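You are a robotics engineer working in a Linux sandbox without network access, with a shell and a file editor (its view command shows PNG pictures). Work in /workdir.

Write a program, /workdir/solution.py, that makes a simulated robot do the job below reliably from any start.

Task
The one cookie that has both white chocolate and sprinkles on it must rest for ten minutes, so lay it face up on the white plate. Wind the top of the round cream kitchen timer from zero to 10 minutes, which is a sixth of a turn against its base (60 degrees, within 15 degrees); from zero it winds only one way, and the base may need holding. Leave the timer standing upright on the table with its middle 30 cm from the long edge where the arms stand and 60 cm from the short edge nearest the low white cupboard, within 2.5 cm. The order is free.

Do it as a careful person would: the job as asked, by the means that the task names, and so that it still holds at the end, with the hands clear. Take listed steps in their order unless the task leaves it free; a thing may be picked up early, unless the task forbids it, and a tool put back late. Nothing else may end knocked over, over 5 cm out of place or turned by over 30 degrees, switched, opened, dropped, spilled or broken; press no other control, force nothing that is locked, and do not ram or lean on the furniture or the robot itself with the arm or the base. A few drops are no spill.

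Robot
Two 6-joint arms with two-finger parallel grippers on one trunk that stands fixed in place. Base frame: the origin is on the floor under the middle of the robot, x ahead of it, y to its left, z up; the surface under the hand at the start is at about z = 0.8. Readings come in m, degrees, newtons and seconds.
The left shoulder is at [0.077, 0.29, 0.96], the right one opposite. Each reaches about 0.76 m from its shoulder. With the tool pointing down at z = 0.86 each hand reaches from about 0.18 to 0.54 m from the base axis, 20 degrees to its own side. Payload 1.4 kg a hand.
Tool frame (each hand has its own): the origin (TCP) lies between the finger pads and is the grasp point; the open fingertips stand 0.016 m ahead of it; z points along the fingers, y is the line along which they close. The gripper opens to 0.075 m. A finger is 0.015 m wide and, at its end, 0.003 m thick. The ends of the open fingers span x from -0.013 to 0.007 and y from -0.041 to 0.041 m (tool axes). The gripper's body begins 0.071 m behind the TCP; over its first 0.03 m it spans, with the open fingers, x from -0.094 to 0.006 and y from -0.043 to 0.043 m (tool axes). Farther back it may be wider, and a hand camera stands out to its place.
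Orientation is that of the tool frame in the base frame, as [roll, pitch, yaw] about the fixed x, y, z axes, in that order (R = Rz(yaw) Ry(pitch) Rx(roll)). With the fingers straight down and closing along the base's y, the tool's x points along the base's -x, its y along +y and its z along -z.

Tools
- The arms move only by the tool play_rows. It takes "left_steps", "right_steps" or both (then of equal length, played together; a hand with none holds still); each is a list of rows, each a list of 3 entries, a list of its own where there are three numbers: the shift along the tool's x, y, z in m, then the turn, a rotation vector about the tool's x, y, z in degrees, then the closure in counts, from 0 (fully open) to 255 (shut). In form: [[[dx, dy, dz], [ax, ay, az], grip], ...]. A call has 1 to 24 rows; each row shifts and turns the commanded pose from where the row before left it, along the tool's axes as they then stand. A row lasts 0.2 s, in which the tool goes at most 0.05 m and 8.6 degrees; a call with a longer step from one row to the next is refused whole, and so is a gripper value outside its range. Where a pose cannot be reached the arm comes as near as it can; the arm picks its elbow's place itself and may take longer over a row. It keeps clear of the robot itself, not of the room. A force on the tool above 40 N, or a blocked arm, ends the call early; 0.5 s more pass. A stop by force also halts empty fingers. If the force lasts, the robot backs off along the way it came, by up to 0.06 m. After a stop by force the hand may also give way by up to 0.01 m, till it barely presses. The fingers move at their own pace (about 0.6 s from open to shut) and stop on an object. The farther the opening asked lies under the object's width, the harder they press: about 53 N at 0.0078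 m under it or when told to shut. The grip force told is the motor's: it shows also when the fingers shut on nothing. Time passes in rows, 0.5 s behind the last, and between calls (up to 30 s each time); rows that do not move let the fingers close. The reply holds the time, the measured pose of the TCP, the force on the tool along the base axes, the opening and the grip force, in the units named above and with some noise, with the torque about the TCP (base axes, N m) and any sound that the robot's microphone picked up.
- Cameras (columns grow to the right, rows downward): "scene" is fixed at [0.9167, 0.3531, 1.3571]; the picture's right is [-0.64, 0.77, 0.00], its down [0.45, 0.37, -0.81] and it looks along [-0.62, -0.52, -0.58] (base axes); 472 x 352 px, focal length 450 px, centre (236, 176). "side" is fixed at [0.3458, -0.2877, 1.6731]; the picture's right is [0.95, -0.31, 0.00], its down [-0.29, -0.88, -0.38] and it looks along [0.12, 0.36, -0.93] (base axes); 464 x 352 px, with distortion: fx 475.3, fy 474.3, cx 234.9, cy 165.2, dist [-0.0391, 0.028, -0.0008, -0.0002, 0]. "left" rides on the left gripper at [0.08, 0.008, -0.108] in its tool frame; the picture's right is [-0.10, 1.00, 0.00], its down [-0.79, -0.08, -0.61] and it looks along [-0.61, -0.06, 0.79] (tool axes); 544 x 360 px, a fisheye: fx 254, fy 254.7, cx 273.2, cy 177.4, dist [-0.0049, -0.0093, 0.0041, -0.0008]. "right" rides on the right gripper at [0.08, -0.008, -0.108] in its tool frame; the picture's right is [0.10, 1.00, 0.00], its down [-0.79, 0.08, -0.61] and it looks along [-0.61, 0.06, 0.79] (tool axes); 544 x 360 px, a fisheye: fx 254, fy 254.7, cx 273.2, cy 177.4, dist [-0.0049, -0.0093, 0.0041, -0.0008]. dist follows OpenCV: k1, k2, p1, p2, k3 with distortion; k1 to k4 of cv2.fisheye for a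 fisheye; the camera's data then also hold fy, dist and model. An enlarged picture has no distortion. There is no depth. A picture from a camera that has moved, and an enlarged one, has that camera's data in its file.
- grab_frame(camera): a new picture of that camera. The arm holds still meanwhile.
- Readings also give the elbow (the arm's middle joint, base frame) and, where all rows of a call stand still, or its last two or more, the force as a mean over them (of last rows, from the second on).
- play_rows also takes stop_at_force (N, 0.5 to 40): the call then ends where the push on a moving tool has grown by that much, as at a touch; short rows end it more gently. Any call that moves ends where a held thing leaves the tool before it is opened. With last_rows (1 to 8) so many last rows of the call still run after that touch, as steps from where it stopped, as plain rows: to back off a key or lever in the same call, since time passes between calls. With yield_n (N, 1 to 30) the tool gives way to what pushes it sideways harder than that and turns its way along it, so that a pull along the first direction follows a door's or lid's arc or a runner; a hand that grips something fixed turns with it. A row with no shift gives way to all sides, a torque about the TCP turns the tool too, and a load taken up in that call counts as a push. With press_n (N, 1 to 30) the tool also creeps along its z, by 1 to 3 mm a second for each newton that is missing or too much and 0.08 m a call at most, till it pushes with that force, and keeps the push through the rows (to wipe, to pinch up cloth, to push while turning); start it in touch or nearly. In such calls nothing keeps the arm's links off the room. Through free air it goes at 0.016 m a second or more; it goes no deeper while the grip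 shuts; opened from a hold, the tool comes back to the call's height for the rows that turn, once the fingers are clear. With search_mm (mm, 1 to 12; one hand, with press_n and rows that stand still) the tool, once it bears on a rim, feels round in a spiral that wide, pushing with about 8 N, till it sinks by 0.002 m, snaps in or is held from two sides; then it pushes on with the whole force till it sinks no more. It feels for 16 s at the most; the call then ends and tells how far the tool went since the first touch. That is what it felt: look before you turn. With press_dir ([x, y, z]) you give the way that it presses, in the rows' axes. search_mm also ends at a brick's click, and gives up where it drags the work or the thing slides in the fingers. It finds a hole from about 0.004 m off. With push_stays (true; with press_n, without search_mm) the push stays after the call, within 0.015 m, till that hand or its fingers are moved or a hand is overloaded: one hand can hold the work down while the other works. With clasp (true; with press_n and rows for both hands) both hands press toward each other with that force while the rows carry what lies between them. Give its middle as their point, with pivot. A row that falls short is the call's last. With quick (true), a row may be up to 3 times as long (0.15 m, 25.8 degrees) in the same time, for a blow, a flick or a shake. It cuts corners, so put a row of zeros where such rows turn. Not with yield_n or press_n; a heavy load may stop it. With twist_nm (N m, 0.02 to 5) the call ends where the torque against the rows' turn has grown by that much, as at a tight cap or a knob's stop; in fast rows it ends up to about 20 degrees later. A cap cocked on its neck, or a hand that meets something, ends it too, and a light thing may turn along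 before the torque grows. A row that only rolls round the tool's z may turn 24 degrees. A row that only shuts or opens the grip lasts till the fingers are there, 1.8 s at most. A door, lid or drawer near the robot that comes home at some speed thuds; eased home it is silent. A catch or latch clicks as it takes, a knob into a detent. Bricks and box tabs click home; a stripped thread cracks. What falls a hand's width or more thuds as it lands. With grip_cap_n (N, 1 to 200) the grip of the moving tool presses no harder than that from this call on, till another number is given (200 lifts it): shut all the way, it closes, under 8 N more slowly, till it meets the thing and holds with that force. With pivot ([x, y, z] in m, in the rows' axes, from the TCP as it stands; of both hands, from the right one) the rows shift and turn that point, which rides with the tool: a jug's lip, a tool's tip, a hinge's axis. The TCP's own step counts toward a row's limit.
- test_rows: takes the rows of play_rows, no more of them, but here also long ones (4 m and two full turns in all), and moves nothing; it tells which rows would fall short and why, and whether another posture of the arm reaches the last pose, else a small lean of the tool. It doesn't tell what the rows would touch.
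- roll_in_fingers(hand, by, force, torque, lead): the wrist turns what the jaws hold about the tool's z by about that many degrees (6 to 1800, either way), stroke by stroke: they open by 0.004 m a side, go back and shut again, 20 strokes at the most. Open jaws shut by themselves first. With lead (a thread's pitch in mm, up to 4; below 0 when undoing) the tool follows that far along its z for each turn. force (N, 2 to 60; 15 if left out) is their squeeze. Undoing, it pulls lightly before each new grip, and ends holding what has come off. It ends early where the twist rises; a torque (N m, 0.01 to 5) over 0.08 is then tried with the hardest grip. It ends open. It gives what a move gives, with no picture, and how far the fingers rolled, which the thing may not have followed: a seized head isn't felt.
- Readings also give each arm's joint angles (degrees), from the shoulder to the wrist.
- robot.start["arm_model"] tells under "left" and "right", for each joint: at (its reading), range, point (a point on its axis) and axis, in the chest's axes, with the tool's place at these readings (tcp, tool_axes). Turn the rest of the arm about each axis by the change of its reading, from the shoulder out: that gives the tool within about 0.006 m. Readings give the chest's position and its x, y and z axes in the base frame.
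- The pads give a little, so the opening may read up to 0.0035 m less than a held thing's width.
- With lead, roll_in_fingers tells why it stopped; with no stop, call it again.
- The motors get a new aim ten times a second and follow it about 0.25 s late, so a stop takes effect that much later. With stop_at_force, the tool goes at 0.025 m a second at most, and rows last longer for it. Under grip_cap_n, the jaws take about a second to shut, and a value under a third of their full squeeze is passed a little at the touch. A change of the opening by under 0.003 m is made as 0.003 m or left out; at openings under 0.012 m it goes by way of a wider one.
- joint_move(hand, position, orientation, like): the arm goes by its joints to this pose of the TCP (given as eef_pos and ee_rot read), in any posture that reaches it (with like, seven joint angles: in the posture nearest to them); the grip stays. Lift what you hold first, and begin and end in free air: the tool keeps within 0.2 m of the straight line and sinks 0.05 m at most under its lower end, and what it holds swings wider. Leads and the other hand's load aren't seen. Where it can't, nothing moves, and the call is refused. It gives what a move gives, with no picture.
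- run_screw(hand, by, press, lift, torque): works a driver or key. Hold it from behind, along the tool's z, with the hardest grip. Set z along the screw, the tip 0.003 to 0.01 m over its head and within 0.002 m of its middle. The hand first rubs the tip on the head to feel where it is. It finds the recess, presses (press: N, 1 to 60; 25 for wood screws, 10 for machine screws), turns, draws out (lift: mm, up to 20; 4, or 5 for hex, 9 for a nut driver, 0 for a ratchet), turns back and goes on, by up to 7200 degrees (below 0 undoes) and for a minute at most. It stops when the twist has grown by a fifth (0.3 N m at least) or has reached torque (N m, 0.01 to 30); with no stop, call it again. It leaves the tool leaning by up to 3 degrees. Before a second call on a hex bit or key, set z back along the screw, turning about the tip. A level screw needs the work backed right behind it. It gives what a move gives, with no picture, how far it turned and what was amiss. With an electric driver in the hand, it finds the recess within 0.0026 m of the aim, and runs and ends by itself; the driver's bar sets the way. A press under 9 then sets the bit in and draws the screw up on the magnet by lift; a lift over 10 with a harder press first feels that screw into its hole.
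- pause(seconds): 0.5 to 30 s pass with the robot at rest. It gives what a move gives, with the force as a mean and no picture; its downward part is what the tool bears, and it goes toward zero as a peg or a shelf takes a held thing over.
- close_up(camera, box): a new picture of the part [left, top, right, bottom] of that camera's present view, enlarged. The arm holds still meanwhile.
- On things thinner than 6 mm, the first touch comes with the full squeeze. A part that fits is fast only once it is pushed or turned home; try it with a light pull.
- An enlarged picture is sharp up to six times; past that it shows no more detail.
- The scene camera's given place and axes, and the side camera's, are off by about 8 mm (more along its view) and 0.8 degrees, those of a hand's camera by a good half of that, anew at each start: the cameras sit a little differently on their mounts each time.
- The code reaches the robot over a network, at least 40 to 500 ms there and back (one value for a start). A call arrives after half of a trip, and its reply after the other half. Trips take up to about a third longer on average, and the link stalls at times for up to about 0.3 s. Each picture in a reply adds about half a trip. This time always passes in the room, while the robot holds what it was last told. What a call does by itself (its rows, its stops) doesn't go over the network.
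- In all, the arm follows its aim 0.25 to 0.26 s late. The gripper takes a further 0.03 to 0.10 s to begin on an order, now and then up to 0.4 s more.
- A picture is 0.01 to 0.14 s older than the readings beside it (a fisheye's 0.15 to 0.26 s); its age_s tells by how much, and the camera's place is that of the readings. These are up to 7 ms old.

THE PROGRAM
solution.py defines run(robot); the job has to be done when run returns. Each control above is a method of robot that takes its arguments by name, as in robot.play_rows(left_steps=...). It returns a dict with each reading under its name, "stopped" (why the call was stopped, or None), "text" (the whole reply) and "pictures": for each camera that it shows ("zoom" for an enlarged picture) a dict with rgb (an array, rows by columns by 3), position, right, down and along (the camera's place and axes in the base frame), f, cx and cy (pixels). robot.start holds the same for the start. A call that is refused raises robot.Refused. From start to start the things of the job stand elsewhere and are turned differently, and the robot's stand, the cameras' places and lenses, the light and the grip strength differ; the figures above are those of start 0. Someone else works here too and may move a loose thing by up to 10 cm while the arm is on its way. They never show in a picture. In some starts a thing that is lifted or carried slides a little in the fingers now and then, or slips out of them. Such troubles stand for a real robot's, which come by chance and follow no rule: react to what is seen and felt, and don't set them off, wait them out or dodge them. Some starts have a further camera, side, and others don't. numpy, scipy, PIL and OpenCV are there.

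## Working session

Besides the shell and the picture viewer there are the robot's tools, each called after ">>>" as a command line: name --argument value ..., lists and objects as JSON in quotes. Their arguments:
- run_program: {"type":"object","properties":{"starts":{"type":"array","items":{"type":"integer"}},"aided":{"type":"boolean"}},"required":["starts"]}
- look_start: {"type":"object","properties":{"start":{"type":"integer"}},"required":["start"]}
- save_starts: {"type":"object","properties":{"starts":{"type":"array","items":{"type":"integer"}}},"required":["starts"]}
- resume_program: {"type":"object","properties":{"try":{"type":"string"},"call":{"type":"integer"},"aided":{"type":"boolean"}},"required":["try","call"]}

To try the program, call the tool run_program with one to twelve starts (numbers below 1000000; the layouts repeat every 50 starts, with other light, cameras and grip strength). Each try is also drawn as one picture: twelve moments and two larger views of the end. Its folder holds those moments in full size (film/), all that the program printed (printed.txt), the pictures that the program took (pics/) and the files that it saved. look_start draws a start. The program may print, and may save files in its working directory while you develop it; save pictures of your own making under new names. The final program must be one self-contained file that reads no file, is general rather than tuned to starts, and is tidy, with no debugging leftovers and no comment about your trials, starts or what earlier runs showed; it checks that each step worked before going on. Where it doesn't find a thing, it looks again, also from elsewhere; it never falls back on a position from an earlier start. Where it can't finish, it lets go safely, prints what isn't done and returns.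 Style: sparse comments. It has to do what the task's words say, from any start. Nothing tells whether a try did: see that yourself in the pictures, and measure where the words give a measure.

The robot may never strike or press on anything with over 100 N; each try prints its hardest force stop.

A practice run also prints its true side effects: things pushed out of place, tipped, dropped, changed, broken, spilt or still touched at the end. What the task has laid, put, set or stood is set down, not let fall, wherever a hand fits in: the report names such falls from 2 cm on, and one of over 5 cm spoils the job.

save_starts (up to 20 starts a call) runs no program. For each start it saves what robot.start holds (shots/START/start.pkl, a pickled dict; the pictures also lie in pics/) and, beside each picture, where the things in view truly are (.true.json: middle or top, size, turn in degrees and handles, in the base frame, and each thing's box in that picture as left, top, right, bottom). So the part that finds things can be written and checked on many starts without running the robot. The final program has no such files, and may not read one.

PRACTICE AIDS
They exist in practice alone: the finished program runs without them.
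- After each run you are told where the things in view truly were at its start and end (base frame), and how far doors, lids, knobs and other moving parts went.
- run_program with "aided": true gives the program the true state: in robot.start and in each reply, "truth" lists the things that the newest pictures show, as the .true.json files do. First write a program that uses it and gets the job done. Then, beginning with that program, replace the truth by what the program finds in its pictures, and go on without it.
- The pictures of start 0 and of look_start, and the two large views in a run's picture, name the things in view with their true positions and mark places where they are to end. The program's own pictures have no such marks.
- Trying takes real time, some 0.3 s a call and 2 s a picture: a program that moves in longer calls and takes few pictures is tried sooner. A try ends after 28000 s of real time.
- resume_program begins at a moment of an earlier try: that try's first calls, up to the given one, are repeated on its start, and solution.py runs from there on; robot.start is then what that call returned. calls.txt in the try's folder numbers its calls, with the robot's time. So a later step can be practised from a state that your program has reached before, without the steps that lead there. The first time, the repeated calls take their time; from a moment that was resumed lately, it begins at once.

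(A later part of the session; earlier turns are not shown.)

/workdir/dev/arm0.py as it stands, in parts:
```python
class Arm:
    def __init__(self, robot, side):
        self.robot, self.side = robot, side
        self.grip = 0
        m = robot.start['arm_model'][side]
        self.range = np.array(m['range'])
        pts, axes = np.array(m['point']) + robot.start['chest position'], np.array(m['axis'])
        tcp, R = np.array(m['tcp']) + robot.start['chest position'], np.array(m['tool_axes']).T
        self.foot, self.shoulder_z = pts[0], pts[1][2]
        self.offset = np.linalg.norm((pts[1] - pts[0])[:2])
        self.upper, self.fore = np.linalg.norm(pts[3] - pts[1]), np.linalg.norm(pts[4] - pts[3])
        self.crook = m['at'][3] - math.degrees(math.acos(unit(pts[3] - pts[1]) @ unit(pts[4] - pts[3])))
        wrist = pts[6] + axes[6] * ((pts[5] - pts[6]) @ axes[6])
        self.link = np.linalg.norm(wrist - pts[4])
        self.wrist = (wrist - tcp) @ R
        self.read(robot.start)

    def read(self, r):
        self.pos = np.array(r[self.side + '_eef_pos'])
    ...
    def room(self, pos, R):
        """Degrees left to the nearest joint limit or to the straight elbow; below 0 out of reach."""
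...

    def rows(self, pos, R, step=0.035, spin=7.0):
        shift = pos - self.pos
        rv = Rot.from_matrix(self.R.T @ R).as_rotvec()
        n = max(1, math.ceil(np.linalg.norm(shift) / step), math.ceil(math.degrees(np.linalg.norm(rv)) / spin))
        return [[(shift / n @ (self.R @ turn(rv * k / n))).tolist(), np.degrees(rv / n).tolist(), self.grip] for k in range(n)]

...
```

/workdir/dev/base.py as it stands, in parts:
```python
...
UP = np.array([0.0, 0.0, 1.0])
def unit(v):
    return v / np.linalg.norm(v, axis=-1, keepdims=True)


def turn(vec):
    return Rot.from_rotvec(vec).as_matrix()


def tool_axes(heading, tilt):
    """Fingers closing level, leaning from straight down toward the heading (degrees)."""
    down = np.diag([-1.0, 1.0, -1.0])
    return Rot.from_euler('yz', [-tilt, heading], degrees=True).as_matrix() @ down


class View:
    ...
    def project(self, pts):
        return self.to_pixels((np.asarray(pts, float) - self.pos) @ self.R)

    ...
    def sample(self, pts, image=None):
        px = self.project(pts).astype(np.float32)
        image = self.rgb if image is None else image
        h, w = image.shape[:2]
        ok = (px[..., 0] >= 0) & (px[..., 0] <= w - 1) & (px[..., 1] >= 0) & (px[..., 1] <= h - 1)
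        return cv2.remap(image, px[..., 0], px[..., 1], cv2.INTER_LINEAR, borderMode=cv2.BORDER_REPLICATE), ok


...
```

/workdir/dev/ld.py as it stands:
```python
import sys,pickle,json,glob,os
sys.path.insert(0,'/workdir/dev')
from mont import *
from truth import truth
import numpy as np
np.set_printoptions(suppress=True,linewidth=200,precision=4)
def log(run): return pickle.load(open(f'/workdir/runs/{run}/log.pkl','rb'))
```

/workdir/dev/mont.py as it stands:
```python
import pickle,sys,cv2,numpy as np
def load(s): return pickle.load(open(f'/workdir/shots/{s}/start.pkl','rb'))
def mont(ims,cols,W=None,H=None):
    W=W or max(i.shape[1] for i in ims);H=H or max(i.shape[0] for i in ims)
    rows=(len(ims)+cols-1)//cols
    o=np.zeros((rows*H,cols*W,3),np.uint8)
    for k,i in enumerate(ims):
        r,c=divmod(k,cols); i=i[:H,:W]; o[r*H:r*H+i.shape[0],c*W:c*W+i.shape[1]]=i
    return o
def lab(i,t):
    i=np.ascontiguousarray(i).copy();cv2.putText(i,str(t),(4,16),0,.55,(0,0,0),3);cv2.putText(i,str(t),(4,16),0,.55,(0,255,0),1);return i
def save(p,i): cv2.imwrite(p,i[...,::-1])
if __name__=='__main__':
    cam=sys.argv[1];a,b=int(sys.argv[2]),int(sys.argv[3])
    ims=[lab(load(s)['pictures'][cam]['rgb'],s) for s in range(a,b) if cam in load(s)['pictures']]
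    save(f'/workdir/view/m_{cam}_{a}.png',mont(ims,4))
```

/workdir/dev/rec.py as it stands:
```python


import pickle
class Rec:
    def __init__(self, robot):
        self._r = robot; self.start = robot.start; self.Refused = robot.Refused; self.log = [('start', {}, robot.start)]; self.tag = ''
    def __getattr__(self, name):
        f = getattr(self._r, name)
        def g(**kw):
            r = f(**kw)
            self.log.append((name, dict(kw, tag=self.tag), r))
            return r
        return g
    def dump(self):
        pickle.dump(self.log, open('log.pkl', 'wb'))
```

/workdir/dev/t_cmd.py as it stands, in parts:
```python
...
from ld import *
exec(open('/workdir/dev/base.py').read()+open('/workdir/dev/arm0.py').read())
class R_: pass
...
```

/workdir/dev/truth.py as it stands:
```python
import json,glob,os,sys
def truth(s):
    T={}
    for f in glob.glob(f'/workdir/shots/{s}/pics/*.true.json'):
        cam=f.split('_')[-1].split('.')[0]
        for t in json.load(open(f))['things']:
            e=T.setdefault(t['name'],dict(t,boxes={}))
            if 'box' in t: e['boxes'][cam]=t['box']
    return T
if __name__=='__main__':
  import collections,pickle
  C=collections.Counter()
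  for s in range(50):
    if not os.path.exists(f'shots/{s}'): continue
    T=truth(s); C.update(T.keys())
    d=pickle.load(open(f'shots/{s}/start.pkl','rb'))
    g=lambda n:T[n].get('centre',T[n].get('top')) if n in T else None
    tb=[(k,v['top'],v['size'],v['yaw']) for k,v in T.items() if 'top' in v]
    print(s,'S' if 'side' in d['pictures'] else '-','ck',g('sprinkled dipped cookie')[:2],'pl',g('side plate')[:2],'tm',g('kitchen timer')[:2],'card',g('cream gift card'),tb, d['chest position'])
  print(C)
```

```bash
cd /workdir; python3 - <<'E'
s=open('dev/arm0.py').read()
s=s[:s.index('    def rows(')]
s=s.replace("        self.read(robot.start)\n","        self.read(robot.start)\n        self.aim, self.aim_R = self.pos.copy(), self.R.copy()\n")
s+='''    def rows(self, pos, R, step=0.035, spin=7.0, least=1):
        shift = pos - self.aim
        rv = Rot.from_matrix(self.aim_R.T @ R).as_rotvec()
        n = max(least, math.ceil(np.linalg.norm(shift) / step), math.ceil(math.degrees(np.linalg.norm(rv)) / spin))
        return [[(shift / n @ (self.aim_R @ turn(rv * k / n))).tolist(), np.degrees(rv / n).tolist(), self.grip] for k in range(n)]

    def play(self, rows, **opts):
        for k in range(0, len(rows), 24):
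            r = self.read(self.robot.play_rows(**{self.side + '_steps': rows[k:k + 24]}, **opts))
            for d, w, _ in rows[k:k + 24]:
                self.aim, self.aim_R = self.aim + self.aim_R @ d, self.aim_R @ turn(np.radians(w))
            if r['stopped']:
                self.aim, self.aim_R = self.pos.copy(), self.R.copy()
                break
        return r

    def go(self, pos, R, step=0.035, spin=7.0, least=1, **opts):
        return self.play(self.rows(np.array(pos, float), R, step, spin, least), **opts)

    def nudge(self, pos, R, n=3):
        return self.go(self.aim + pos - self.pos, R @ self.R.T @ self.aim_R, least=n)

    def error(self, pos, R):
        return self.pos - pos, np.degrees(Rot.from_matrix(self.R @ R.T).as_rotvec())
'''
open('dev/arm0.py','w').write(s)
E
cat > dev/e2.py <<'E'


def run(robot):
    robot = Rec(robot)
    out = open('out.txt', 'w')
    def st(tag, r):
        T = {t['name']: t for t in r['truth']}
        k, d = T['kitchen timer'], T['dial']
        print(tag, r['time_s'], r['stopped'], 'tm', k['centre'], k['yaw'], k['tilt'], 'dial', d['now'], 'tcp', a.pos, r['left_ee_rot'], 'F', a.force, r['left_wrist_torque'][2], a.opening, r['left_finger_force'], r.get('sound', ''), file=out)
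    try:
        a = Arm(robot, 'left'); b = Arm(robot, 'right')
        T = {t['name']: t for t in robot.start['truth']}
        c = np.array(T['kitchen timer']['centre']); c[2] = 0.8 + 0.040 + 0.016
        b.go([0.25, -0.42, 0.98], tool_axes(0, 0))
        h = 0
        R = tool_axes(h, 15)
        print([round(a.room(c, tool_axes(k, 15))) for k in range(0, -91, -15)], a.room(c + UP * .05, R), file=out)
        a.go(c + UP * .05, R); a.nudge(c + UP * .05, R)
        robot.grab_frame(camera='left')
        a.go(a.aim - UP * .05, a.aim_R, step=.008); st('down', a.nudge(c, R))
        robot.grab_frame(camera='left')
        a.grip = 255
        Z = [[[0, 0, 0], [0, 0, 0], 255]]
        st('grip', a.play(Z * 2, grip_cap_n=25))
        robot.grab_frame(camera='left')
        dn = (-UP @ R)
        Tn = lambda d: [[[0, 0, 0], (dn * d).tolist(), 255]]
        st('turn', a.play(Tn(3) * 4))
        for f in (4, 8, 14, 22):
            st('press%d' % f, a.play(Z * 6, press_n=f, press_dir=dn.tolist()))
            st(' turn', a.play(Tn(3) * 5, press_n=f, press_dir=dn.tolist()))
        robot.grab_frame(camera='left')
        st('ease', a.play(Z * 8, press_n=1, press_dir=dn.tolist()))
        a.grip = 0
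        st('open', a.play([[[0, 0, 0], [0, 0, 0], 0]] * 2))
        st('up', a.go(a.aim + UP * .06, a.aim_R))
        for k in range(3): st('wait', robot.pause(seconds=30))
    finally:
        robot.dump(); out.close()
E
cat dev/base.py dev/arm0.py dev/rec.py dev/e2.py > solution.py
```

```text
(no output)
```

>>> run_program --starts '[20]' --aided true

```text
start 20: the program ran to its end; ended at 126 s after 25 calls; force stops 0; side effects: none; picture: runs/006_start20/film.png
truly, at the start (base frame, m): sprinkled dipped cookie middle [0.312, -0.03, 0.804], turned 177.0 degrees; side plate middle [0.595, -0.139, 0.81], turned -7.0 degrees; dial middle [0.451, 0.07, 0.848], turned to 0.0 degrees (shut 0.0, open 355.0); kitchen timer middle [0.451, 0.07, 0.817], turned 76.0 degrees; pine work table top [0.72, 0.35, 0.8], turned -90.0 degrees; bent silver twist tie middle [0.377, -0.287, 0.801]; gold twist tie middle [0.53, -0.236, 0.801]; pink twist tie middle [0.53, -0.257, 0.801]; cream gift card middle [0.53, -0.325, 0.8], turned -4.0 degrees; small steel spoon middle [0.606, 0.224, 0.805], turned -102.0 degrees; small glass bowl of sprinkles middle [0.563, 0.377, 0.815], turned -90.0 degrees; near right dipped cookie middle [0.615, 0.31, 0.804], turned -90.0 degrees; pen middle [0.55, -0.4, 0.805], turned -2.0 degrees; sheet of baking paper middle [0.62, 0.344, 0.8], its own corners [[0.477, 0.423, 0.8], [0.478, 0.264, 0.8], [0.763, 0.265, 0.8], [0.762, 0.424, 0.8]], 100% lying open; far right dipped cookie middle [0.68, 0.301, 0.804], turned -90.0 degrees
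truly, at the end (base frame, m): sprinkled dipped cookie middle [0.312, -0.03, 0.804], turned 177.0 degrees; side plate middle [0.595, -0.139, 0.81], turned -7.0 degrees; dial middle [0.486, 0.137, 0.848], turned to 0.0 degrees (shut 0.0, open 355.0); kitchen timer middle [0.486, 0.137, 0.817], turned 92.0 degrees; pine work table top [0.72, 0.35, 0.8], turned -90.0 degrees; small steel spoon middle [0.606, 0.224, 0.805], turned -102.0 degrees; bent silver twist tie middle [0.377, -0.287, 0.801]; near right dipped cookie middle [0.615, 0.31, 0.804], turned -90.0 degrees; standing clear gift bag middle [0.755, 0.02, 0.85]; sheet of baking paper middle [0.62, 0.344, 0.8], its own corners [[0.477, 0.423, 0.8], [0.478, 0.264, 0.8], [0.763, 0.265, 0.8], [0.762, 0.424, 0.8]], 100% lying open; small glass bowl of sprinkles middle [0.563, 0.377, 0.815], turned -90.0 degrees; gold twist tie middle [0.53, -0.236, 0.801]; far right dipped cookie middle [0.68, 0.301, 0.804], turned -90.0 degrees; pen middle [0.55, -0.4, 0.805], turned -2.0 degrees; pink twist tie middle [0.53, -0.257, 0.801]; cream gift card middle [0.53, -0.325, 0.8], turned -4.0 degrees
truly, parts that move: dial turns from 0 (shut) to 355 (open) degrees: 0 at the start, 0 to 0 on the way, 0 at the end
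```

```bash
cd /workdir; cat runs/006_start20/out.txt; python3 - <<'E'
import sys; sys.path.insert(0,'dev')
from ld import *
L=log('006_start20')
print([t for t in L[-1][2]['truth'] if 'bag' in t['name']])
E
```

```text
[39, 41, 41, 41, 39, 36, 32] 28.451019918606676
down 9.1 None tm [0.485, 0.135, 0.817] 80.0 0 dial -0.0 tcp [0.453  0.0696 0.8731] [179.6, 16.6, 179.5] F [-4.1 -0.7 12.1] 0.22 0.075 0.1 
grip 13.9 None tm [0.486, 0.137, 0.817] 92.0 0 dial 0.0 tcp [0.4456 0.0699 0.8322] [179.3, 13.5, 178.6] F [ 1.   0.2 -0.4] -0.07 0.0 19.0 
turn 15.5 None tm [0.486, 0.137, 0.817] 92.0 0 dial 0.0 tcp [0.4478 0.069  0.8314] [-179.9, 13.5, 167.5] F [ 0.5 -0.3 -0.4] 0.07 0.0 19.4 
press4 17.3 None tm [0.486, 0.137, 0.817] 92.0 0 dial 0.0 tcp [0.4503 0.0675 0.8225] [-179.5, 14.5, 167.6] F [-2.1  0.7  2.7] 0.06 0.0 19.0 
 turn 19.0 None tm [0.486, 0.137, 0.817] 92.0 0 dial 0.0 tcp [0.4498 0.0678 0.8203] [-179.3, 14.5, 152.8] F [ 0.4 -1.7  5.1] 0.07 0.0 19.1 
press8 20.8 None tm [0.486, 0.137, 0.817] 92.0 0 dial 0.0 tcp [0.4498 0.0676 0.8198] [-179.3, 14.5, 152.8] F [ 3.  -2.9  8.6] 0.08 0.0 19.1 
 turn 22.4 None tm [0.486, 0.137, 0.817] 92.0 0 dial 0.0 tcp [0.4486 0.067  0.8197] [-179.2, 14.9, 138.1] F [-3.3  1.1  8.2] 0.11 0.0 19.1 
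press14 24.2 None tm [0.486, 0.137, 0.817] 92.0 0 dial 0.0 tcp [0.449  0.0675 0.8187] [-179.2, 14.9, 138.1] F [-4.2  1.7 14.3] 0.09 0.0 18.7 
 turn 25.9 None tm [0.486, 0.137, 0.817] 92.0 0 dial 0.0 tcp [0.4478 0.0676 0.8186] [-179.1, 15.3, 123.7] F [-2.7  0.8 14.8] 0.12 0.0 19.1 
press22 27.7 None tm [0.486, 0.137, 0.817] 92.0 0 dial 0.0 tcp [0.4478 0.0673 0.8173] [-179.1, 15.2, 123.7] F [-4.5  2.1 20.6] 0.1 0.0 19.3 
 turn 29.3 None tm [0.486, 0.137, 0.817] 92.0 0 dial 0.0 tcp [0.4472 0.0682 0.8168] [-179.0, 15.7, 109.2] F [-7.7  3.6 20.9] 0.14 0.0 19.0 
ease 31.7 None tm [0.486, 0.137, 0.817] 92.0 0 dial 0.0 tcp [0.447  0.0684 0.8192] [-178.9, 15.5, 108.5] F [-9.   4.1  8.9] 0.11 0.0 18.6 
open 33.1 None tm [0.486, 0.137, 0.817] 92.0 0 dial 0.0 tcp [0.4152 0.0611 0.8244] [-172.0, 13.8, 109.3] F [-5.7 -2.2 14.1] 0.0 0.0739 0.1 
up 34.2 None tm [0.486, 0.137, 0.817] 92.0 0 dial 0.0 tcp [0.4415 0.0687 0.8453] [-177.3, 13.8, 108.3] F [ 4.4 -2.5 -2.3] 0.03 0.0749 0.0 
wait 64.8 None tm [0.486, 0.137, 0.817] 92.0 0 dial 0.0 tcp [0.4415 0.0687 0.8453] [-177.8, 14.1, 108.2] F [ 4.4 -2.5 -2.3] 0.06 0.0749 0.1 
wait 95.4 None tm [0.486, 0.137, 0.817] 92.0 0 dial 0.0 tcp [0.4415 0.0687 0.8453] [-178.0, 14.3, 108.1] F [ 4.4 -2.5 -2.3] 0.04 0.0749 0.1 
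wait 126.0 None tm [0.486, 0.137, 0.817] 92.0 0 dial 0.0 tcp [0.4415 0.0687 0.8453] [-178.2, 14.4, 108.0] F [ 4.4 -2.5 -2.3] 0.03 0.0749 0.0 
[{'name': 'standing clear gift bag', 'centre': [0.755, 0.02, 0.85], 'corners': [[0.794, -0.019, 0.8], [0.785, 0.066, 0.91], [0.716, 0.058, 0.8], [0.725, -0.026, 0.91]], 'top_z': 0.91}]
```

```bash
cd /workdir; python3 - <<'E'
import sys; sys.path.insert(0,'dev')
from ld import *
L=log('006_start20')
for n,kw,r in L[1:9]:
    T={t['name']:t for t in r['truth']}
    print(n,r.get('time_s'),r.get('left_eef_pos'),T['kitchen timer']['centre'],T['kitchen timer']['tilt'],T['kitchen timer']['yaw'])
ims=[r['pictures']['left']['rgb'] for n,kw,r in L if n=='grab_frame']
save('view/z.png',mont(ims[:2],2))
E
```

```text
play_rows 2.4 [0.3079, 0.1294, 0.9917] [0.451, 0.07, 0.817] 0 76.0
play_rows 4.5 [0.4508, 0.0697, 0.9093] [0.451, 0.07, 0.817] 0 76.0
play_rows 5.7 [0.4518, 0.0699, 0.9078] [0.451, 0.07, 0.817] 0 76.0
grab_frame None None [0.451, 0.07, 0.817] 0 76.0
play_rows 7.9 [0.4537, 0.0702, 0.875] [0.485, 0.135, 0.817] 0 80.0
play_rows 9.1 [0.453, 0.0696, 0.8731] [0.485, 0.135, 0.817] 0 80.0
grab_frame None None [0.485, 0.135, 0.817] 0 80.0
play_rows 13.9 [0.4456, 0.0699, 0.8322] [0.486, 0.137, 0.817] 0 92.0
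```

View /workdir/view/z.png

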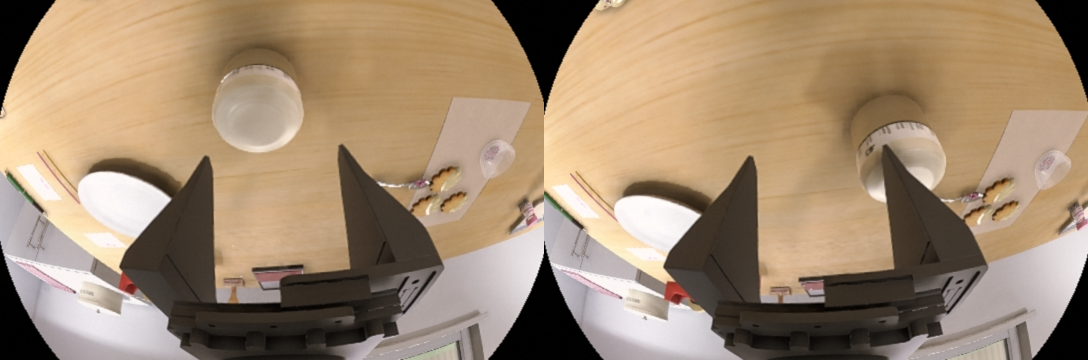

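```bash
cd /workdir; python3 - <<'E'
s=open('dev/e2.py').read()
a=s.index("        a.go(c + UP * .05, R); a.nudge"); b=s.index("        a.grip = 255")
s=s[:a]+'''        for k in range(3):
            a.go(c + UP * .04, R); a.nudge(c + UP * .04, R)
            r = a.go(a.aim - UP * .04, a.aim_R, step=.008, stop_at_force=8); st('down', r)
            n = np.array([t for t in r['truth'] if t['name'] == 'dial'][0]['centre']); n[2] = c[2]
            if np.linalg.norm(n - c) < .005 and not r['stopped']: break
            a.go(a.aim + UP * .05, a.aim_R); c = n
        st('down', a.nudge(c, R))
        robot.grab_frame(camera='left')
'''+s[b:]
s=s.replace("""        st('ease', a.play(Z * 8, press_n=1, press_dir=dn.tolist()))
""","""        for k in range(4): st('ease', a.go(a.aim + UP * .005, a.aim_R))
""")
open('dev/e2.py','w').write(s)
E
cat dev/base.py dev/arm0.py dev/rec.py dev/e2.py > solution.py
```

```text
(no output)
```

>>> run_program --starts '[10]' --aided true

```text
start 10: the program ran to its end; ended at 124 s after 27 calls; force stops 1, the hardest at 40 N; side effects: none; picture: runs/007_start10/film.png
truly, at the start (base frame, m): sprinkled dipped cookie middle [0.33, -0.052, 0.804], turned 93.0 degrees; side plate middle [0.588, -0.115, 0.81], turned 165.0 degrees; dial middle [0.439, -0.004, 0.848], turned to 0.0 degrees (shut 0.0, open 355.0); kitchen timer middle [0.439, -0.004, 0.817], turned 176.0 degrees; pine work table top [0.72, 0.35, 0.8], turned -90.0 degrees; bent silver twist tie middle [0.377, -0.287, 0.801]; gold twist tie middle [0.53, -0.236, 0.801]; small steel spoon middle [0.606, 0.224, 0.805], turned -102.0 degrees; pink twist tie middle [0.53, -0.256, 0.801]; small glass bowl of sprinkles middle [0.563, 0.377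, 0.815], turned -90.0 degrees; near right dipped cookie middle [0.615, 0.31, 0.804], turned -90.0 degrees; cream gift card middle [0.53, -0.325, 0.8], turned -4.0 degrees; sheet of baking paper middle [0.62, 0.344, 0.8], its own corners [[0.477, 0.424, 0.8], [0.478, 0.265, 0.8], [0.763, 0.265, 0.8], [0.762, 0.424, 0.8]], 100% lying open
truly, at the end (base frame, m): sprinkled dipped cookie middle [0.33, -0.052, 0.804], turned 93.0 degrees; side plate middle [0.588, -0.115, 0.81], turned 165.0 degrees; dial middle [0.452, -0.013, 0.848], turned to 1.0 degrees (shut 0.0, open 355.0); kitchen timer middle [0.452, -0.013, 0.817], turned 108.0 degrees; pine work table top [0.72, 0.35, 0.8], turned -90.0 degrees; gold twist tie middle [0.53, -0.236, 0.801]; bent silver twist tie middle [0.377, -0.287, 0.801]; pink twist tie middle [0.53, -0.256, 0.801]; small steel spoon middle [0.606, 0.224, 0.805], turned -102.0 degrees; standing clear gift bag middle [0.755, 0.02, 0.85]; cream gift card middle [0.53, -0.325, 0.8], turned -4.0 degrees; pen middle [0.55, -0.4, 0.805], turned -2.0 degrees; box lid middle [0.775, -0.13, 0.832], turned -94.0 degrees; gift box middle [0.775, -0.13, 0.816], turned -94.0 degrees; near right dipped cookie middle [0.615, 0.31, 0.804], turned -90.0 degrees; far right dipped cookie middle [0.68, 0.301, 0.804], turned -90.0 degrees
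truly, parts that move: dial turns from 0 (shut) to 355 (open) degrees: 0 at the start, 0 to 3.7 on the way, 1 at the end
```

```bash
cd /workdir; cat runs/007_start10/out.txt
```

```text
[31, 33, 35, 35, 34, 31, 28] 19.777731288389163
down 7.8 None tm [0.439, -0.004, 0.817] 176.0 0 dial 0.0 tcp [ 0.4414 -0.006   0.8593] [-179.9, 15.5, 179.9] F [ 1.  -0.2  2.1] -0.04 0.075 0.1 
down 9.0 None tm [0.439, -0.004, 0.817] 176.0 0 dial 0.0 tcp [ 0.4384 -0.0031  0.8519] [179.6, 14.8, -179.9] F [ 3.2 -2.2  1.4] -0.04 0.075 0.0 
grip 11.0 None tm [0.439, 0.001, 0.817] 176.0 0 dial 0.0 tcp [ 0.4384 -0.0041  0.852 ] [179.8, 14.7, -179.8] F [-1.4  1.4  1. ] 0.03 0.0614 22.8 
turn 12.6 None tm [0.441, 0.001, 0.817] 165.0 0 dial 0.0 tcp [ 0.4408 -0.0049  0.8521] [179.7, 15.1, 168.8] F [ 5.5 -5.2  2.6] 0.06 0.0614 23.7 
press4 14.4 None tm [0.441, 0.001, 0.817] 165.0 0 dial 0.0 tcp [ 0.4408 -0.0049  0.8514] [179.8, 15.3, 168.8] F [ 5.2 -5.7  4.4] 0.04 0.0614 22.7 
 turn 16.0 None tm [0.442, 0.001, 0.817] 150.0 0 dial 0.1 tcp [ 0.4418 -0.0052  0.8514] [179.7, 15.7, 153.8] F [ 3.8 -2.9  6.4] 0.1 0.0614 22.6 
press8 17.8 None tm [0.442, 0.001, 0.817] 150.0 0 dial 0.1 tcp [ 0.4419 -0.005   0.8509] [179.7, 16.0, 153.7] F [ 2.3 -2.5  8.3] 0.09 0.0614 22.0 
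 turn 19.4 None tm [0.445, -0.002, 0.817] 135.0 0 dial 0.3 tcp [ 0.4447 -0.0076  0.8504] [179.6, 17.0, 138.9] F [-0.3 -0.3  7.2] 0.11 0.0614 22.8 
press14 21.3 None tm [0.445, -0.002, 0.817] 135.0 0 dial 0.3 tcp [ 0.4446 -0.008   0.8499] [179.6, 17.3, 138.8] F [ 0.7  0.5 12.7] 0.1 0.0614 22.4 
 turn 22.9 None tm [0.449, -0.007, 0.817] 121.0 0 dial 0.5 tcp [ 0.448  -0.0134  0.8498] [179.2, 19.1, 124.1] F [-0.3  0.  12.8] 0.13 0.0614 22.1 
press22 24.7 None tm [0.449, -0.007, 0.817] 121.0 0 dial 0.5 tcp [ 0.448  -0.0135  0.8482] [179.1, 19.4, 124.0] F [-2.5  1.6 19. ] 0.08 0.0614 22.4 
 turn 26.3 None tm [0.454, -0.013, 0.817] 107.0 0 dial 3.5 tcp [ 0.4526 -0.0196  0.8466] [177.4, 21.0, 108.5] F [-4.6  3.4 20.2] 0.12 0.0614 23.1 
ease 27.3 None tm [0.454, -0.013, 0.817] 107.0 0 dial 3.6 tcp [ 0.4525 -0.0199  0.8469] [177.4, 21.1, 108.4] F [-3.   3.4 18.2] 0.09 0.0614 22.7 
ease 28.1 None tm [0.454, -0.013, 0.817] 107.0 0 dial 3.7 tcp [ 0.4523 -0.0205  0.8476] [177.4, 21.1, 108.2] F [-0.5  1.4 16.1] 0.07 0.0614 22.3 
ease 28.9 None tm [0.454, -0.013, 0.817] 107.0 0 dial 3.7 tcp [ 0.4527 -0.0199  0.8477] [177.4, 21.1, 108.2] F [-5.   4.9 13.9] 0.11 0.0614 21.9 
ease 29.7 None tm [0.454, -0.013, 0.817] 107.0 0 dial 3.7 tcp [ 0.4528 -0.0198  0.8481] [177.4, 21.1, 108.2] F [-6.5  4.6 11.2] 0.09 0.0614 22.6 
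open 30.8 stopped in row 2 (left hand): the force on the tool passed its limit at 40 N (the readings are from after the stop); the commanded pose is now the measured one tm [0.454, -0.013, 0.817] 107.0 0 dial 3.5 tcp [ 0.4468 -0.0145  0.8212] [179.3, 18.4, 108.2] F [ 0.5 -0.3  0.5] 0.0 0.075 0.0 
up 31.8 None tm [0.452, -0.013, 0.817] 108.0 0 dial 3.4 tcp [ 0.4447 -0.0119  0.8703] [180.0, 17.3, 108.3] F [-3.6  4.5 -2.9] 0.0 0.075 0.0 
wait 62.4 None tm [0.452, -0.013, 0.817] 108.0 0 dial 1.0 tcp [ 0.4447 -0.0119  0.8703] [179.8, 17.6, 108.2] F [-3.6  4.5 -2.9] 0.01 0.075 0.0 
wait 93.0 None tm [0.452, -0.013, 0.817] 108.0 0 dial 1.0 tcp [ 0.4447 -0.0119  0.8703] [179.6, 17.8, 108.2] F [-3.6  4.5 -2.9] 0.01 0.075 0.0 
wait 123.6 None tm [0.452, -0.013, 0.817] 108.0 0 dial 1.0 tcp [ 0.4447 -0.0119  0.8703] [179.6, 17.9, 108.1] F [-3.6  4.5 -2.9] -0.03 0.075 0.0 
```

```bash
cd /workdir; cat > dev/e3.py <<'E'


def run(robot):
    robot = Rec(robot)
    try:
        a = Arm(robot, 'right'); b = Arm(robot, 'left')
        b.go([0.25, 0.45, 0.98], tool_axes(0, 0))
        v = View(robot.start['pictures']['scene'])
        p = np.array([0.42, -0.10, 0.93])
        ray = unit(p + UP * .1 - v.pos)
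        for ax, sg, grip in ((1, 1, 0), (1, -1, 0), (0, 1, 0), (0, 1, 140), (1, 1, 255)):
            best = None
            for t in np.radians(np.arange(0, 360, 5)):
                e1 = unit(np.cross(ray, UP)); e2 = np.cross(ray, e1)
                z = e1 * np.cos(t) + e2 * np.sin(t)
                R = np.column_stack([np.cross(sg * ray, z), sg * ray, z]) if ax == 1 else np.column_stack([sg * ray, np.cross(z, sg * ray), z])
                m = min(a.room(p, R), 12) - z[2] * 5
                if best is None or m > best[0]: best = m, R
            R = best[1]; a.grip = grip
            r = robot.joint_move(hand='right', position=p.tolist(), orientation=Rot.from_matrix(R).as_euler('xyz', degrees=True).tolist())
            a.read(r); a.aim, a.aim_R = p.copy(), R
            print(best[0], r['stopped'], a.error(p, R))
            a.nudge(p, R)
            px = v.project(a.pos + a.R @ [-.02, 0, -.08]); h = 80
            robot.close_up(camera='scene', box=[int(max(0, px[0] - h * 1.34)), int(max(0, px[1] - h)), int(px[0] + h * 1.34), int(px[1] + h)])
    finally:
        robot.dump()
E
cat dev/base.py dev/arm0.py dev/rec.py dev/e3.py > solution.py
```

```text
(no output)
```

>>> run_program --starts '[18]'

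```text
start 18: the program crashed; ended at 5 s after 5 calls; force stops 0; side effects: none; picture: runs/008_start18/film.png
truly, at the start (base frame, m): sprinkled dipped cookie middle [0.37, -0.018, 0.804], turned -164.0 degrees; side plate middle [0.597, -0.162, 0.81], turned 51.0 degrees; dial middle [0.663, 0.017, 0.848], turned to 0.0 degrees (shut 0.0, open 355.0); kitchen timer middle [0.663, 0.017, 0.817], turned -140.0 degrees; pine work table top [0.77, 0.3, 0.8], turned -90.0 degrees; bent silver twist tie middle [0.427, -0.337, 0.801]; small glass bowl of sprinkles middle [0.613, 0.327, 0.815], turned -90.0 degrees; small steel spoon middle [0.656, 0.174, 0.805], turned -102.0 degrees; near right dipped cookie middle [0.665, 0.26, 0.804], turned -90.0 degrees; sheet of baking paper middle [0.67, 0.294, 0.8], its own corners [[0.527, 0.373, 0.8], [0.528, 0.214, 0.8], [0.813, 0.215, 0.8], [0.812, 0.374, 0.8]], 100% lying open; gold twist tie middle [0.58, -0.286, 0.801]; pink twist tie middle [0.58, -0.307, 0.801]
truly, at the end (base frame, m): sprinkled dipped cookie middle [0.37, -0.018, 0.804], turned -164.0 degrees; side plate middle [0.597, -0.162, 0.81], turned 51.0 degrees; dial middle [0.663, 0.017, 0.848], turned to 0.0 degrees (shut 0.0, open 355.0); kitchen timer middle [0.663, 0.017, 0.817], turned -140.0 degrees; pine work table top [0.77, 0.3, 0.8], turned -90.0 degrees; bent silver twist tie middle [0.427, -0.337, 0.801]; gold twist tie middle [0.58, -0.286, 0.801]; pink twist tie middle [0.58, -0.307, 0.801]; cream gift card middle [0.58, -0.375, 0.8], turned -4.0 degrees; stirring spoon middle [0.525, 0.63, 0.807], turned -82.0 degrees; small steel spoon middle [0.656, 0.174, 0.805], turned -102.0 degrees; standing clear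 gift bag middle [0.805, -0.03, 0.85]; pen middle [0.6, -0.45, 0.805], turned -2.0 degrees; small glass bowl of sprinkles middle [0.613, 0.327, 0.815], turned -90.0 degrees; box lid middle [0.825, -0.18, 0.832], turned -94.0 degrees; gift box middle [0.825, -0.18, 0.816], turned -94.0 degrees
truly, parts that move: dial turns from 0 (shut) to 355 (open) degrees: 0 at the start, 0 to 0 on the way, 0 at the end
15.575655346290304 None (array([ 0.0007, -0.0002,  0.0043]), array([ 1.04953087, -0.36030511, -0.37722789]))
Traceback (most recent call last):
  File "solution.py", line 203, in run
    r = robot.joint_move(hand='right', position=p.tolist(), orientation=Rot.from_matrix(R).as_euler('xyz', degrees=True).tolist())
  File "solution.py", line 178, in g
    r = f(**kw)
Refused: it found no way there; nothing moved
```

```bash
cd /workdir; python3 - <<'E'
import sys; sys.path.insert(0,'dev')
from ld import *; from base import *
L=log('008_start18'); ims=[]
for n,kw,r in L:
    if 'right_eef_pos' in r: last=r
    if n=='close_up':
        v=View(r['pictures']['zoom']); p=np.array(last['right_eef_pos']); R=Rot.from_euler('xyz',last['right_ee_rot'],degrees=True).as_matrix()
        ray=unit(p-v.pos); ax=0 if abs(ray@R[:,1])>.7 else 1
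        u,w=np.meshgrid(np.arange(-.14,.14,.0004),np.arange(-.24,.04,.0004))
        o,ok=v.sample(p+u[...,None]*R[:,ax]+w[...,None]*R[:,2]+(0 if ax==0 else -.03*R[:,0])); o[~ok]=0
        o=((o/255.)**.55*255).astype(np.uint8)
        for k in range(0,700,50):
            o[k,::4]=(0,255,0); o[::4,k]=(0,255,0)
            cv2.putText(o,str(round(-140+k*.4)),(k,695),0,.35,(255,0,0)); cv2.putText(o,str(round(-240+k*.4)),(0,k),0,.35,(255,0,0))
        ims.append(lab(o,'xy'[ax]))
save('view/z.png',mont(ims,3))
E
```

```text
(no output)
```

View /workdir/view/z.png

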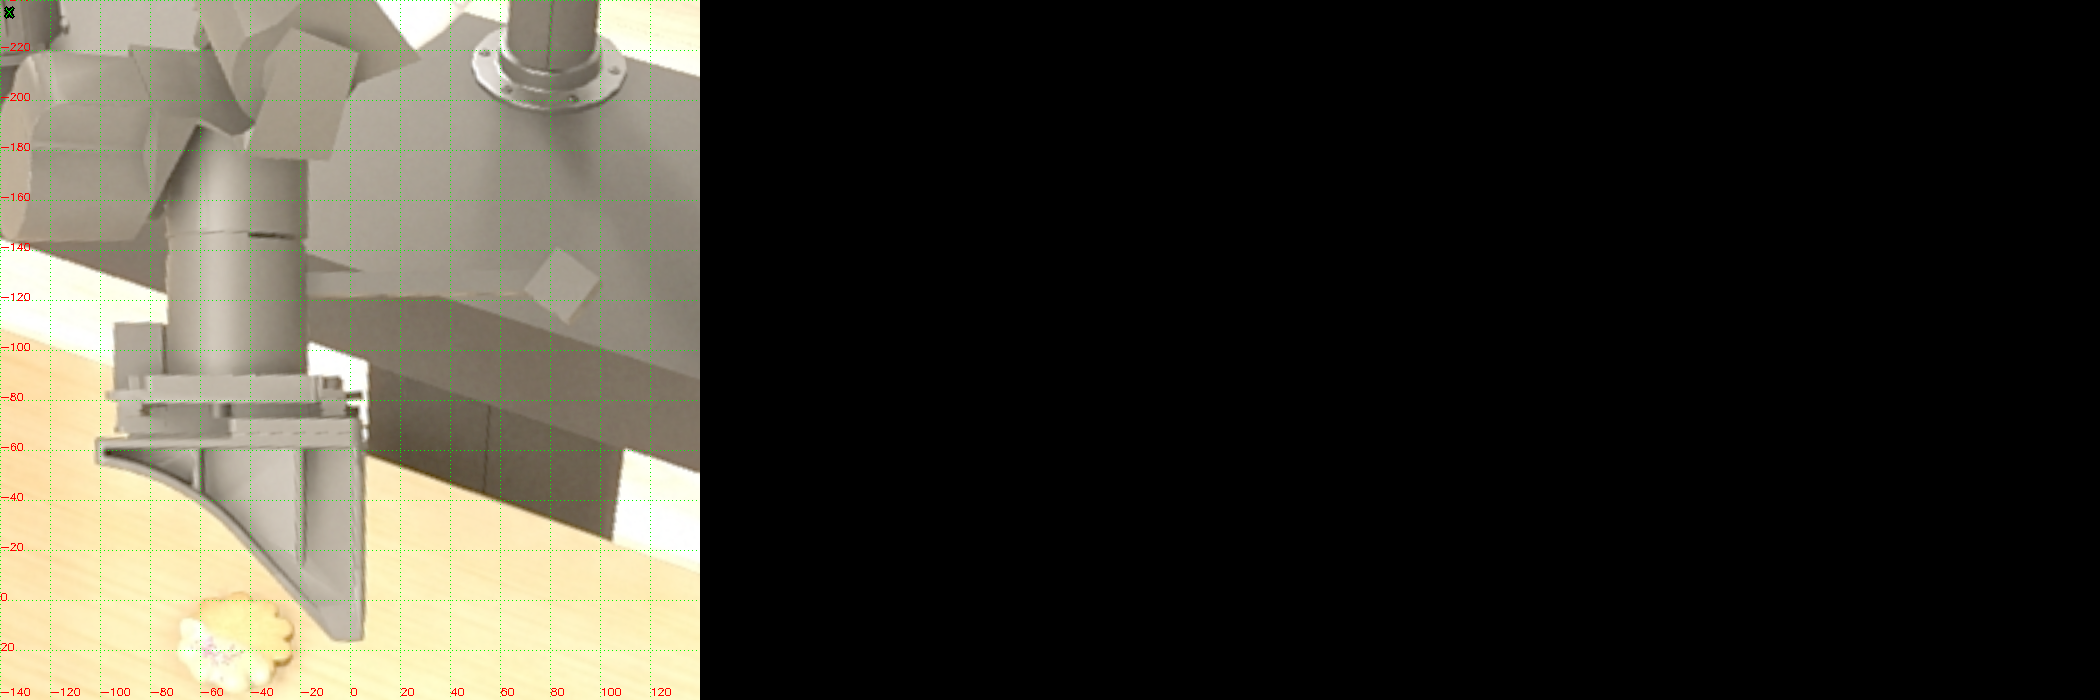

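```bash
cd /workdir; python3 - <<'E'
s=open('dev/e2.py').read()
a=s.index("        st('turn', a.play(Tn(3) * 4))"); b=s.index("    finally:")
s=s[:a]+'''        st('press', a.play(Z * 10, press_n=30, press_dir=dn.tolist()))
        for k in range(4): st(' turn', a.play(Tn(3) * 5, press_n=30, press_dir=dn.tolist()))
'''+s[b:]
s=s.replace('grip_cap_n=25','grip_cap_n=50')
open('dev/e2b.py','w').write(s)
E
cat dev/base.py dev/arm0.py dev/rec.py dev/e2b.py > solution.py
cat > dev/e4.py <<'E'


def run(robot):
    out = open('out.txt', 'w')
    a = Arm(robot, 'left'); b = Arm(robot, 'right')
    c = np.array([0.40, 0.0, 0.88])
    def tcp(R, z): return c + UP * z - R @ [0, 0, .011]
    b.go([0.25, -0.42, 0.98], tool_axes(0, 0))
    for hl, tl in ((-90, 50), (-60, 50)):
        R = tool_axes(hl, tl); a.grip = 45
        r = a.go(tcp(R, .010), R); a.nudge(tcp(R, .01), R)
        print('left', hl, tl, a.room(a.aim, R), a.error(tcp(R, .01), R), file=out)
        for tr in (45, 55, 62, 70):
            for hr in (120, 105, 90, 75, 60, 45, 30):
                R = tool_axes(hr, tr); p = tcp(R, .045)
                far = p - R[:, 2] * .08 * [1, 1, 0]
                d = far - b.aim; rv = Rot.from_matrix(b.aim_R.T @ R).as_rotvec()
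                rows = [[(d @ b.aim_R).tolist(), np.degrees(rv).tolist(), 45]] + [[((p - far) / 16 @ R).tolist(), [0, 0, 0], 45]] * 20
                r = robot.test_rows(right_steps=rows)
                print(' ', hr, tr, round(b.room(p, R)), r['text'][:190], file=out)
    out.close()
E
```

```text
(no output)
```

>>> run_program --starts '[10]' --aided true

```text
start 10: the program ran to its end; ended at 20 s after 13 calls; force stops 0; side effects: kitchen timer is still touched; kitchen timer/top is still touched; picture: runs/009_start10/film.png
truly, at the start (base frame, m): sprinkled dipped cookie middle [0.33, -0.052, 0.804], turned 93.0 degrees; side plate middle [0.588, -0.115, 0.81], turned 165.0 degrees; dial middle [0.439, -0.004, 0.848], turned to 0.0 degrees (shut 0.0, open 355.0); kitchen timer middle [0.439, -0.004, 0.817], turned 176.0 degrees; pine work table top [0.72, 0.35, 0.8], turned -90.0 degrees; bent silver twist tie middle [0.377, -0.287, 0.801]; gold twist tie middle [0.53, -0.236, 0.801]; small steel spoon middle [0.606, 0.224, 0.805], turned -102.0 degrees; pink twist tie middle [0.53, -0.256, 0.801]; small glass bowl of sprinkles middle [0.563, 0.377, 0.815], turned -90.0 degrees; near right dipped cookie middle [0.615, 0.31, 0.804], turned -90.0 degrees; cream gift card middle [0.53, -0.325, 0.8], turned -4.0 degrees; sheet of baking paper middle [0.62, 0.344, 0.8], its own corners [[0.477, 0.424, 0.8], [0.478, 0.265, 0.8], [0.763, 0.265, 0.8], [0.762, 0.424, 0.8]], 100% lying open
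truly, at the end (base frame, m): sprinkled dipped cookie middle [0.33, -0.052, 0.804], turned 93.0 degrees; side plate middle [0.588, -0.115, 0.81], turned 165.0 degrees; dial middle [0.465, -0.021, 0.848], turned to 0.1 degrees (shut 0.0, open 355.0); kitchen timer middle [0.465, -0.021, 0.817], turned 117.0 degrees; pine work table top [0.72, 0.35, 0.8], turned -90.0 degrees; gold twist tie middle [0.53, -0.236, 0.801]; pink twist tie middle [0.53, -0.256, 0.801]; bent silver twist tie middle [0.377, -0.287, 0.801]; standing clear gift bag middle [0.755, 0.02, 0.85]; small steel spoon middle [0.606, 0.224, 0.805], turned -102.0 degrees; cream gift card middle [0.53, -0.325, 0.8], turned -4.0 degrees; box lid middle [0.775, -0.13, 0.832], turned -94.0 degrees; pen middle [0.55, -0.4, 0.805], turned -2.0 degrees; near right dipped cookie middle [0.615, 0.31, 0.804], turned -90.0 degrees; pink gift card middle [0.72, -0.305, 0.8], turned -86.0 degrees; far right dipped cookie middle [0.68, 0.301, 0.804], turned -90.0 degrees
truly, parts that move: dial turns from 0 (shut) to 355 (open) degrees: 0 at the start, 0 to 0.7 on the way, 0.1 at the end
```

```bash
cd /workdir; cat runs/009_start10/out.txt; cat dev/base.py dev/arm0.py dev/rec.py dev/e4.py > solution.py
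```

```text
[31, 33, 35, 35, 34, 31, 28] 19.777731288389163
down 7.8 None tm [0.439, -0.004, 0.817] 176.0 0 dial 0.0 tcp [ 0.4414 -0.006   0.8593] [-179.9, 15.5, 179.9] F [ 1.  -0.2  2.1] -0.04 0.075 0.1 
down 9.0 None tm [0.439, -0.004, 0.817] 176.0 0 dial 0.0 tcp [ 0.4384 -0.0031  0.8519] [179.6, 14.8, -179.9] F [ 3.2 -2.2  1.4] -0.04 0.075 0.0 
grip 10.8 None tm [0.439, 0.001, 0.817] 176.0 0 dial 0.0 tcp [ 0.4384 -0.0043  0.8519] [179.8, 14.8, -179.9] F [-2.8  2.5  0.5] 0.04 0.061 46.0 
press 13.6 None tm [0.439, 0.001, 0.817] 176.0 0 dial 0.3 tcp [ 0.4386 -0.0041  0.8483] [-179.4, 16.2, -179.8] F [-1.  -0.6 20. ] 0.09 0.061 45.7 
 turn 15.2 None tm [0.444, -0.002, 0.817] 162.0 0 dial 0.7 tcp [ 0.4437 -0.007   0.8469] [-179.1, 18.0, 166.1] F [-7.9  4.1 23.3] 0.25 0.061 45.3 
 turn 16.8 None tm [0.451, -0.007, 0.817] 147.0 0 dial 0.7 tcp [ 0.4503 -0.0133  0.8468] [-179.4, 20.0, 151.2] F [-4.6  3.8 28.2] 0.14 0.0609 45.1 
 turn 18.5 None tm [0.459, -0.014, 0.817] 132.0 0 dial 0.5 tcp [ 0.4563 -0.0199  0.8455] [179.7, 22.1, 136.2] F [-7.8  6.1 27. ] 0.11 0.0609 44.7 
 turn 20.2 None tm [0.465, -0.021, 0.817] 117.0 0 dial 0.1 tcp [ 0.4617 -0.0273  0.8426] [178.6, 24.0, 121.1] F [-6.5  5.3 26.9] 0.11 0.0609 45.0 
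```

>>> run_program --starts '[18]' --aided true

```text
start 18: the program ran to its end; ended at 15 s after 61 calls; force stops 0; side effects: none; picture: runs/010_start18/film.png
truly, at the start (base frame, m): sprinkled dipped cookie middle [0.37, -0.018, 0.804], turned -164.0 degrees; side plate middle [0.597, -0.162, 0.81], turned 51.0 degrees; dial middle [0.663, 0.017, 0.848], turned to 0.0 degrees (shut 0.0, open 355.0); kitchen timer middle [0.663, 0.017, 0.817], turned -140.0 degrees; pine work table top [0.77, 0.3, 0.8], turned -90.0 degrees; bent silver twist tie middle [0.427, -0.337, 0.801]; small glass bowl of sprinkles middle [0.613, 0.327, 0.815], turned -90.0 degrees; small steel spoon middle [0.656, 0.174, 0.805], turned -102.0 degrees; near right dipped cookie middle [0.665, 0.26, 0.804], turned -90.0 degrees; sheet of baking paper middle [0.67, 0.294, 0.8], its own corners [[0.527, 0.373, 0.8], [0.528, 0.214, 0.8], [0.813, 0.215, 0.8], [0.812, 0.374, 0.8]], 100% lying open; gold twist tie middle [0.58, -0.286, 0.801]; pink twist tie middle [0.58, -0.307, 0.801]
truly, at the end (base frame, m): sprinkled dipped cookie middle [0.295, -0.065, 0.804], turned -165.0 degrees; side plate middle [0.597, -0.162, 0.81], turned 51.0 degrees; dial middle [0.663, 0.017, 0.848], turned to 0.0 degrees (shut 0.0, open 355.0); kitchen timer middle [0.663, 0.017, 0.817], turned -140.0 degrees; pine work table top [0.77, 0.3, 0.8], turned -90.0 degrees; bent silver twist tie middle [0.427, -0.337, 0.801]; small steel spoon middle [0.656, 0.174, 0.805], turned -102.0 degrees; gold twist tie middle [0.58, -0.286, 0.801]; near right dipped cookie middle [0.665, 0.26, 0.804], turned -90.0 degrees; pink twist tie middle [0.58, -0.307, 0.801]; small glass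 bowl of sprinkles middle [0.613, 0.327, 0.815], turned -90.0 degrees; cream gift card middle [0.58, -0.375, 0.8], turned -4.0 degrees; pen middle [0.6, -0.45, 0.805], turned -2.0 degrees; sheet of baking paper middle [0.67, 0.294, 0.8], its own corners [[0.527, 0.373, 0.8], [0.528, 0.214, 0.8], [0.813, 0.215, 0.8], [0.812, 0.374, 0.8]], 100% lying open; standing clear gift bag middle [0.805, -0.03, 0.85]; far right dipped cookie middle [0.73, 0.251, 0.804], turned -90.0 degrees
truly, parts that move: dial turns from 0 (shut) to 355 (open) degrees: 0 at the start, 0 to 0 on the way, 0 at the end
```

```bash
cd /workdir; sed 's/right hand would fall short: //; s/(1 is at the shoulder)//' runs/010_start18/out.txt | cut -c1-150
```

```text
left -90 50 46.20195484379003 (array([-0.0012    ,  0.00027351, -0.00017066]), array([ 1.00000000e-01,  4.14385444e-15, -2.39829832e-14]))
  120 45 12 every row is in reach
  105 45 34 every row is in reach
  90 45 51 every row is in reach
  75 45 60 every row is in reach
  60 45 65 every row is in reach
  45 45 62 every row is in reach
  30 45 63 row 21 (row 21: the arm would meet the other arm; short by 0.005 m and 0.0 degrees; no clear posture reaches the last pose from here; it do
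  120 55 10 row 1, 2, 3, 4, 5 (row 1: joint 4 at its end ; short by 0.015 m and 5.0 degrees; another posture of the arm reaches the last pose)
  105 55 35 every row is in reach
  90 55 42 every row is in reach
  75 55 53 every row is in reach
  60 55 53 every row is in reach
  45 55 50 every row is in reach
  30 55 51 every row is in reach
  120 62 6 row 1, 2, 3, 4, 5, 6, 7, 8, 9, 10 (row 1: joint 4 at its end ; short by 0.032 m and 11.0 degrees; another posture of the arm reaches the la
  105 62 27 every row is in reach
  90 62 35 every row is in reach
  75 62 49 every row is in reach
  60 62 45 every row is in reach
  45 62 42 every row is in reach
  30 62 43 every row is in reach
  120 70 -2 row 1, 2, 3, 4, 5, 6, 7, 8, 9, 10, 11, 12, 13, 14, 15, 16 (row 1: joint 4 at its end ; short by 0.049 m and 17.0 degrees; another posture 
  105 70 19 every row is in reach
  90 70 29 every row is in reach
  75 70 44 every row is in reach
  60 70 38 every row is in reach
  45 70 35 every row is in reach
  30 70 36 every row is in reach
left -60 50 54.713972834193584 (array([ 0.00061324,  0.00030245, -0.00037066]), array([-0.06427876,  0.11133408, -0.15320889]))
  120 45 12 every row is in reach
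  105 45 34 every row is in reach
  90 45 51 every row is in reach
  75 45 60 every row is in reach
  60 45 65 row 21 (row 21: the arm would meet the other arm; short by 0.006 m and 0.0 degrees; no clear posture reaches the last pose from here; it do
  45 45 62 row 20, 21 (row 20: the arm would meet the other arm; short by 0.006 m and 0.0 degrees; no clear posture reaches the last pose from here; i
  30 45 63 every row is in reach
  120 55 10 row 1, 2, 3, 4, 5 (row 1: joint 4 at its end ; short by 0.015 m and 5.0 degrees; another posture of the arm reaches the last pose)
  105 55 35 every row is in reach
  90 55 42 every row is in reach
  75 55 53 every row is in reach
  60 55 53 every row is in reach
  45 55 50 every row is in reach
  30 55 51 every row is in reach
  120 62 6 row 1, 2, 3, 4, 5, 6, 7, 8, 9, 10 (row 1: joint 4 at its end ; short by 0.032 m and 11.0 degrees; another posture of the arm reaches the la
  105 62 27 every row is in reach
  90 62 35 every row is in reach
  75 62 49 every row is in reach
  60 62 45 every row is in reach
  45 62 42 every row is in reach
  30 62 43 every row is in reach
  120 70 -2 row 1, 2, 3, 4, 5, 6, 7, 8, 9, 10, 11, 12, 13, 14, 15, 16 (row 1: joint 4 at its end ; short by 0.049 m and 17.0 degrees; another posture 
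  105 70 19 every row is in reach
  90 70 29 every row is in reach
  75 70 44 every row is in reach
  60 70 38 every row is in reach
  45 70 35 every row is in reach
  30 70 36 every row is in reach
```

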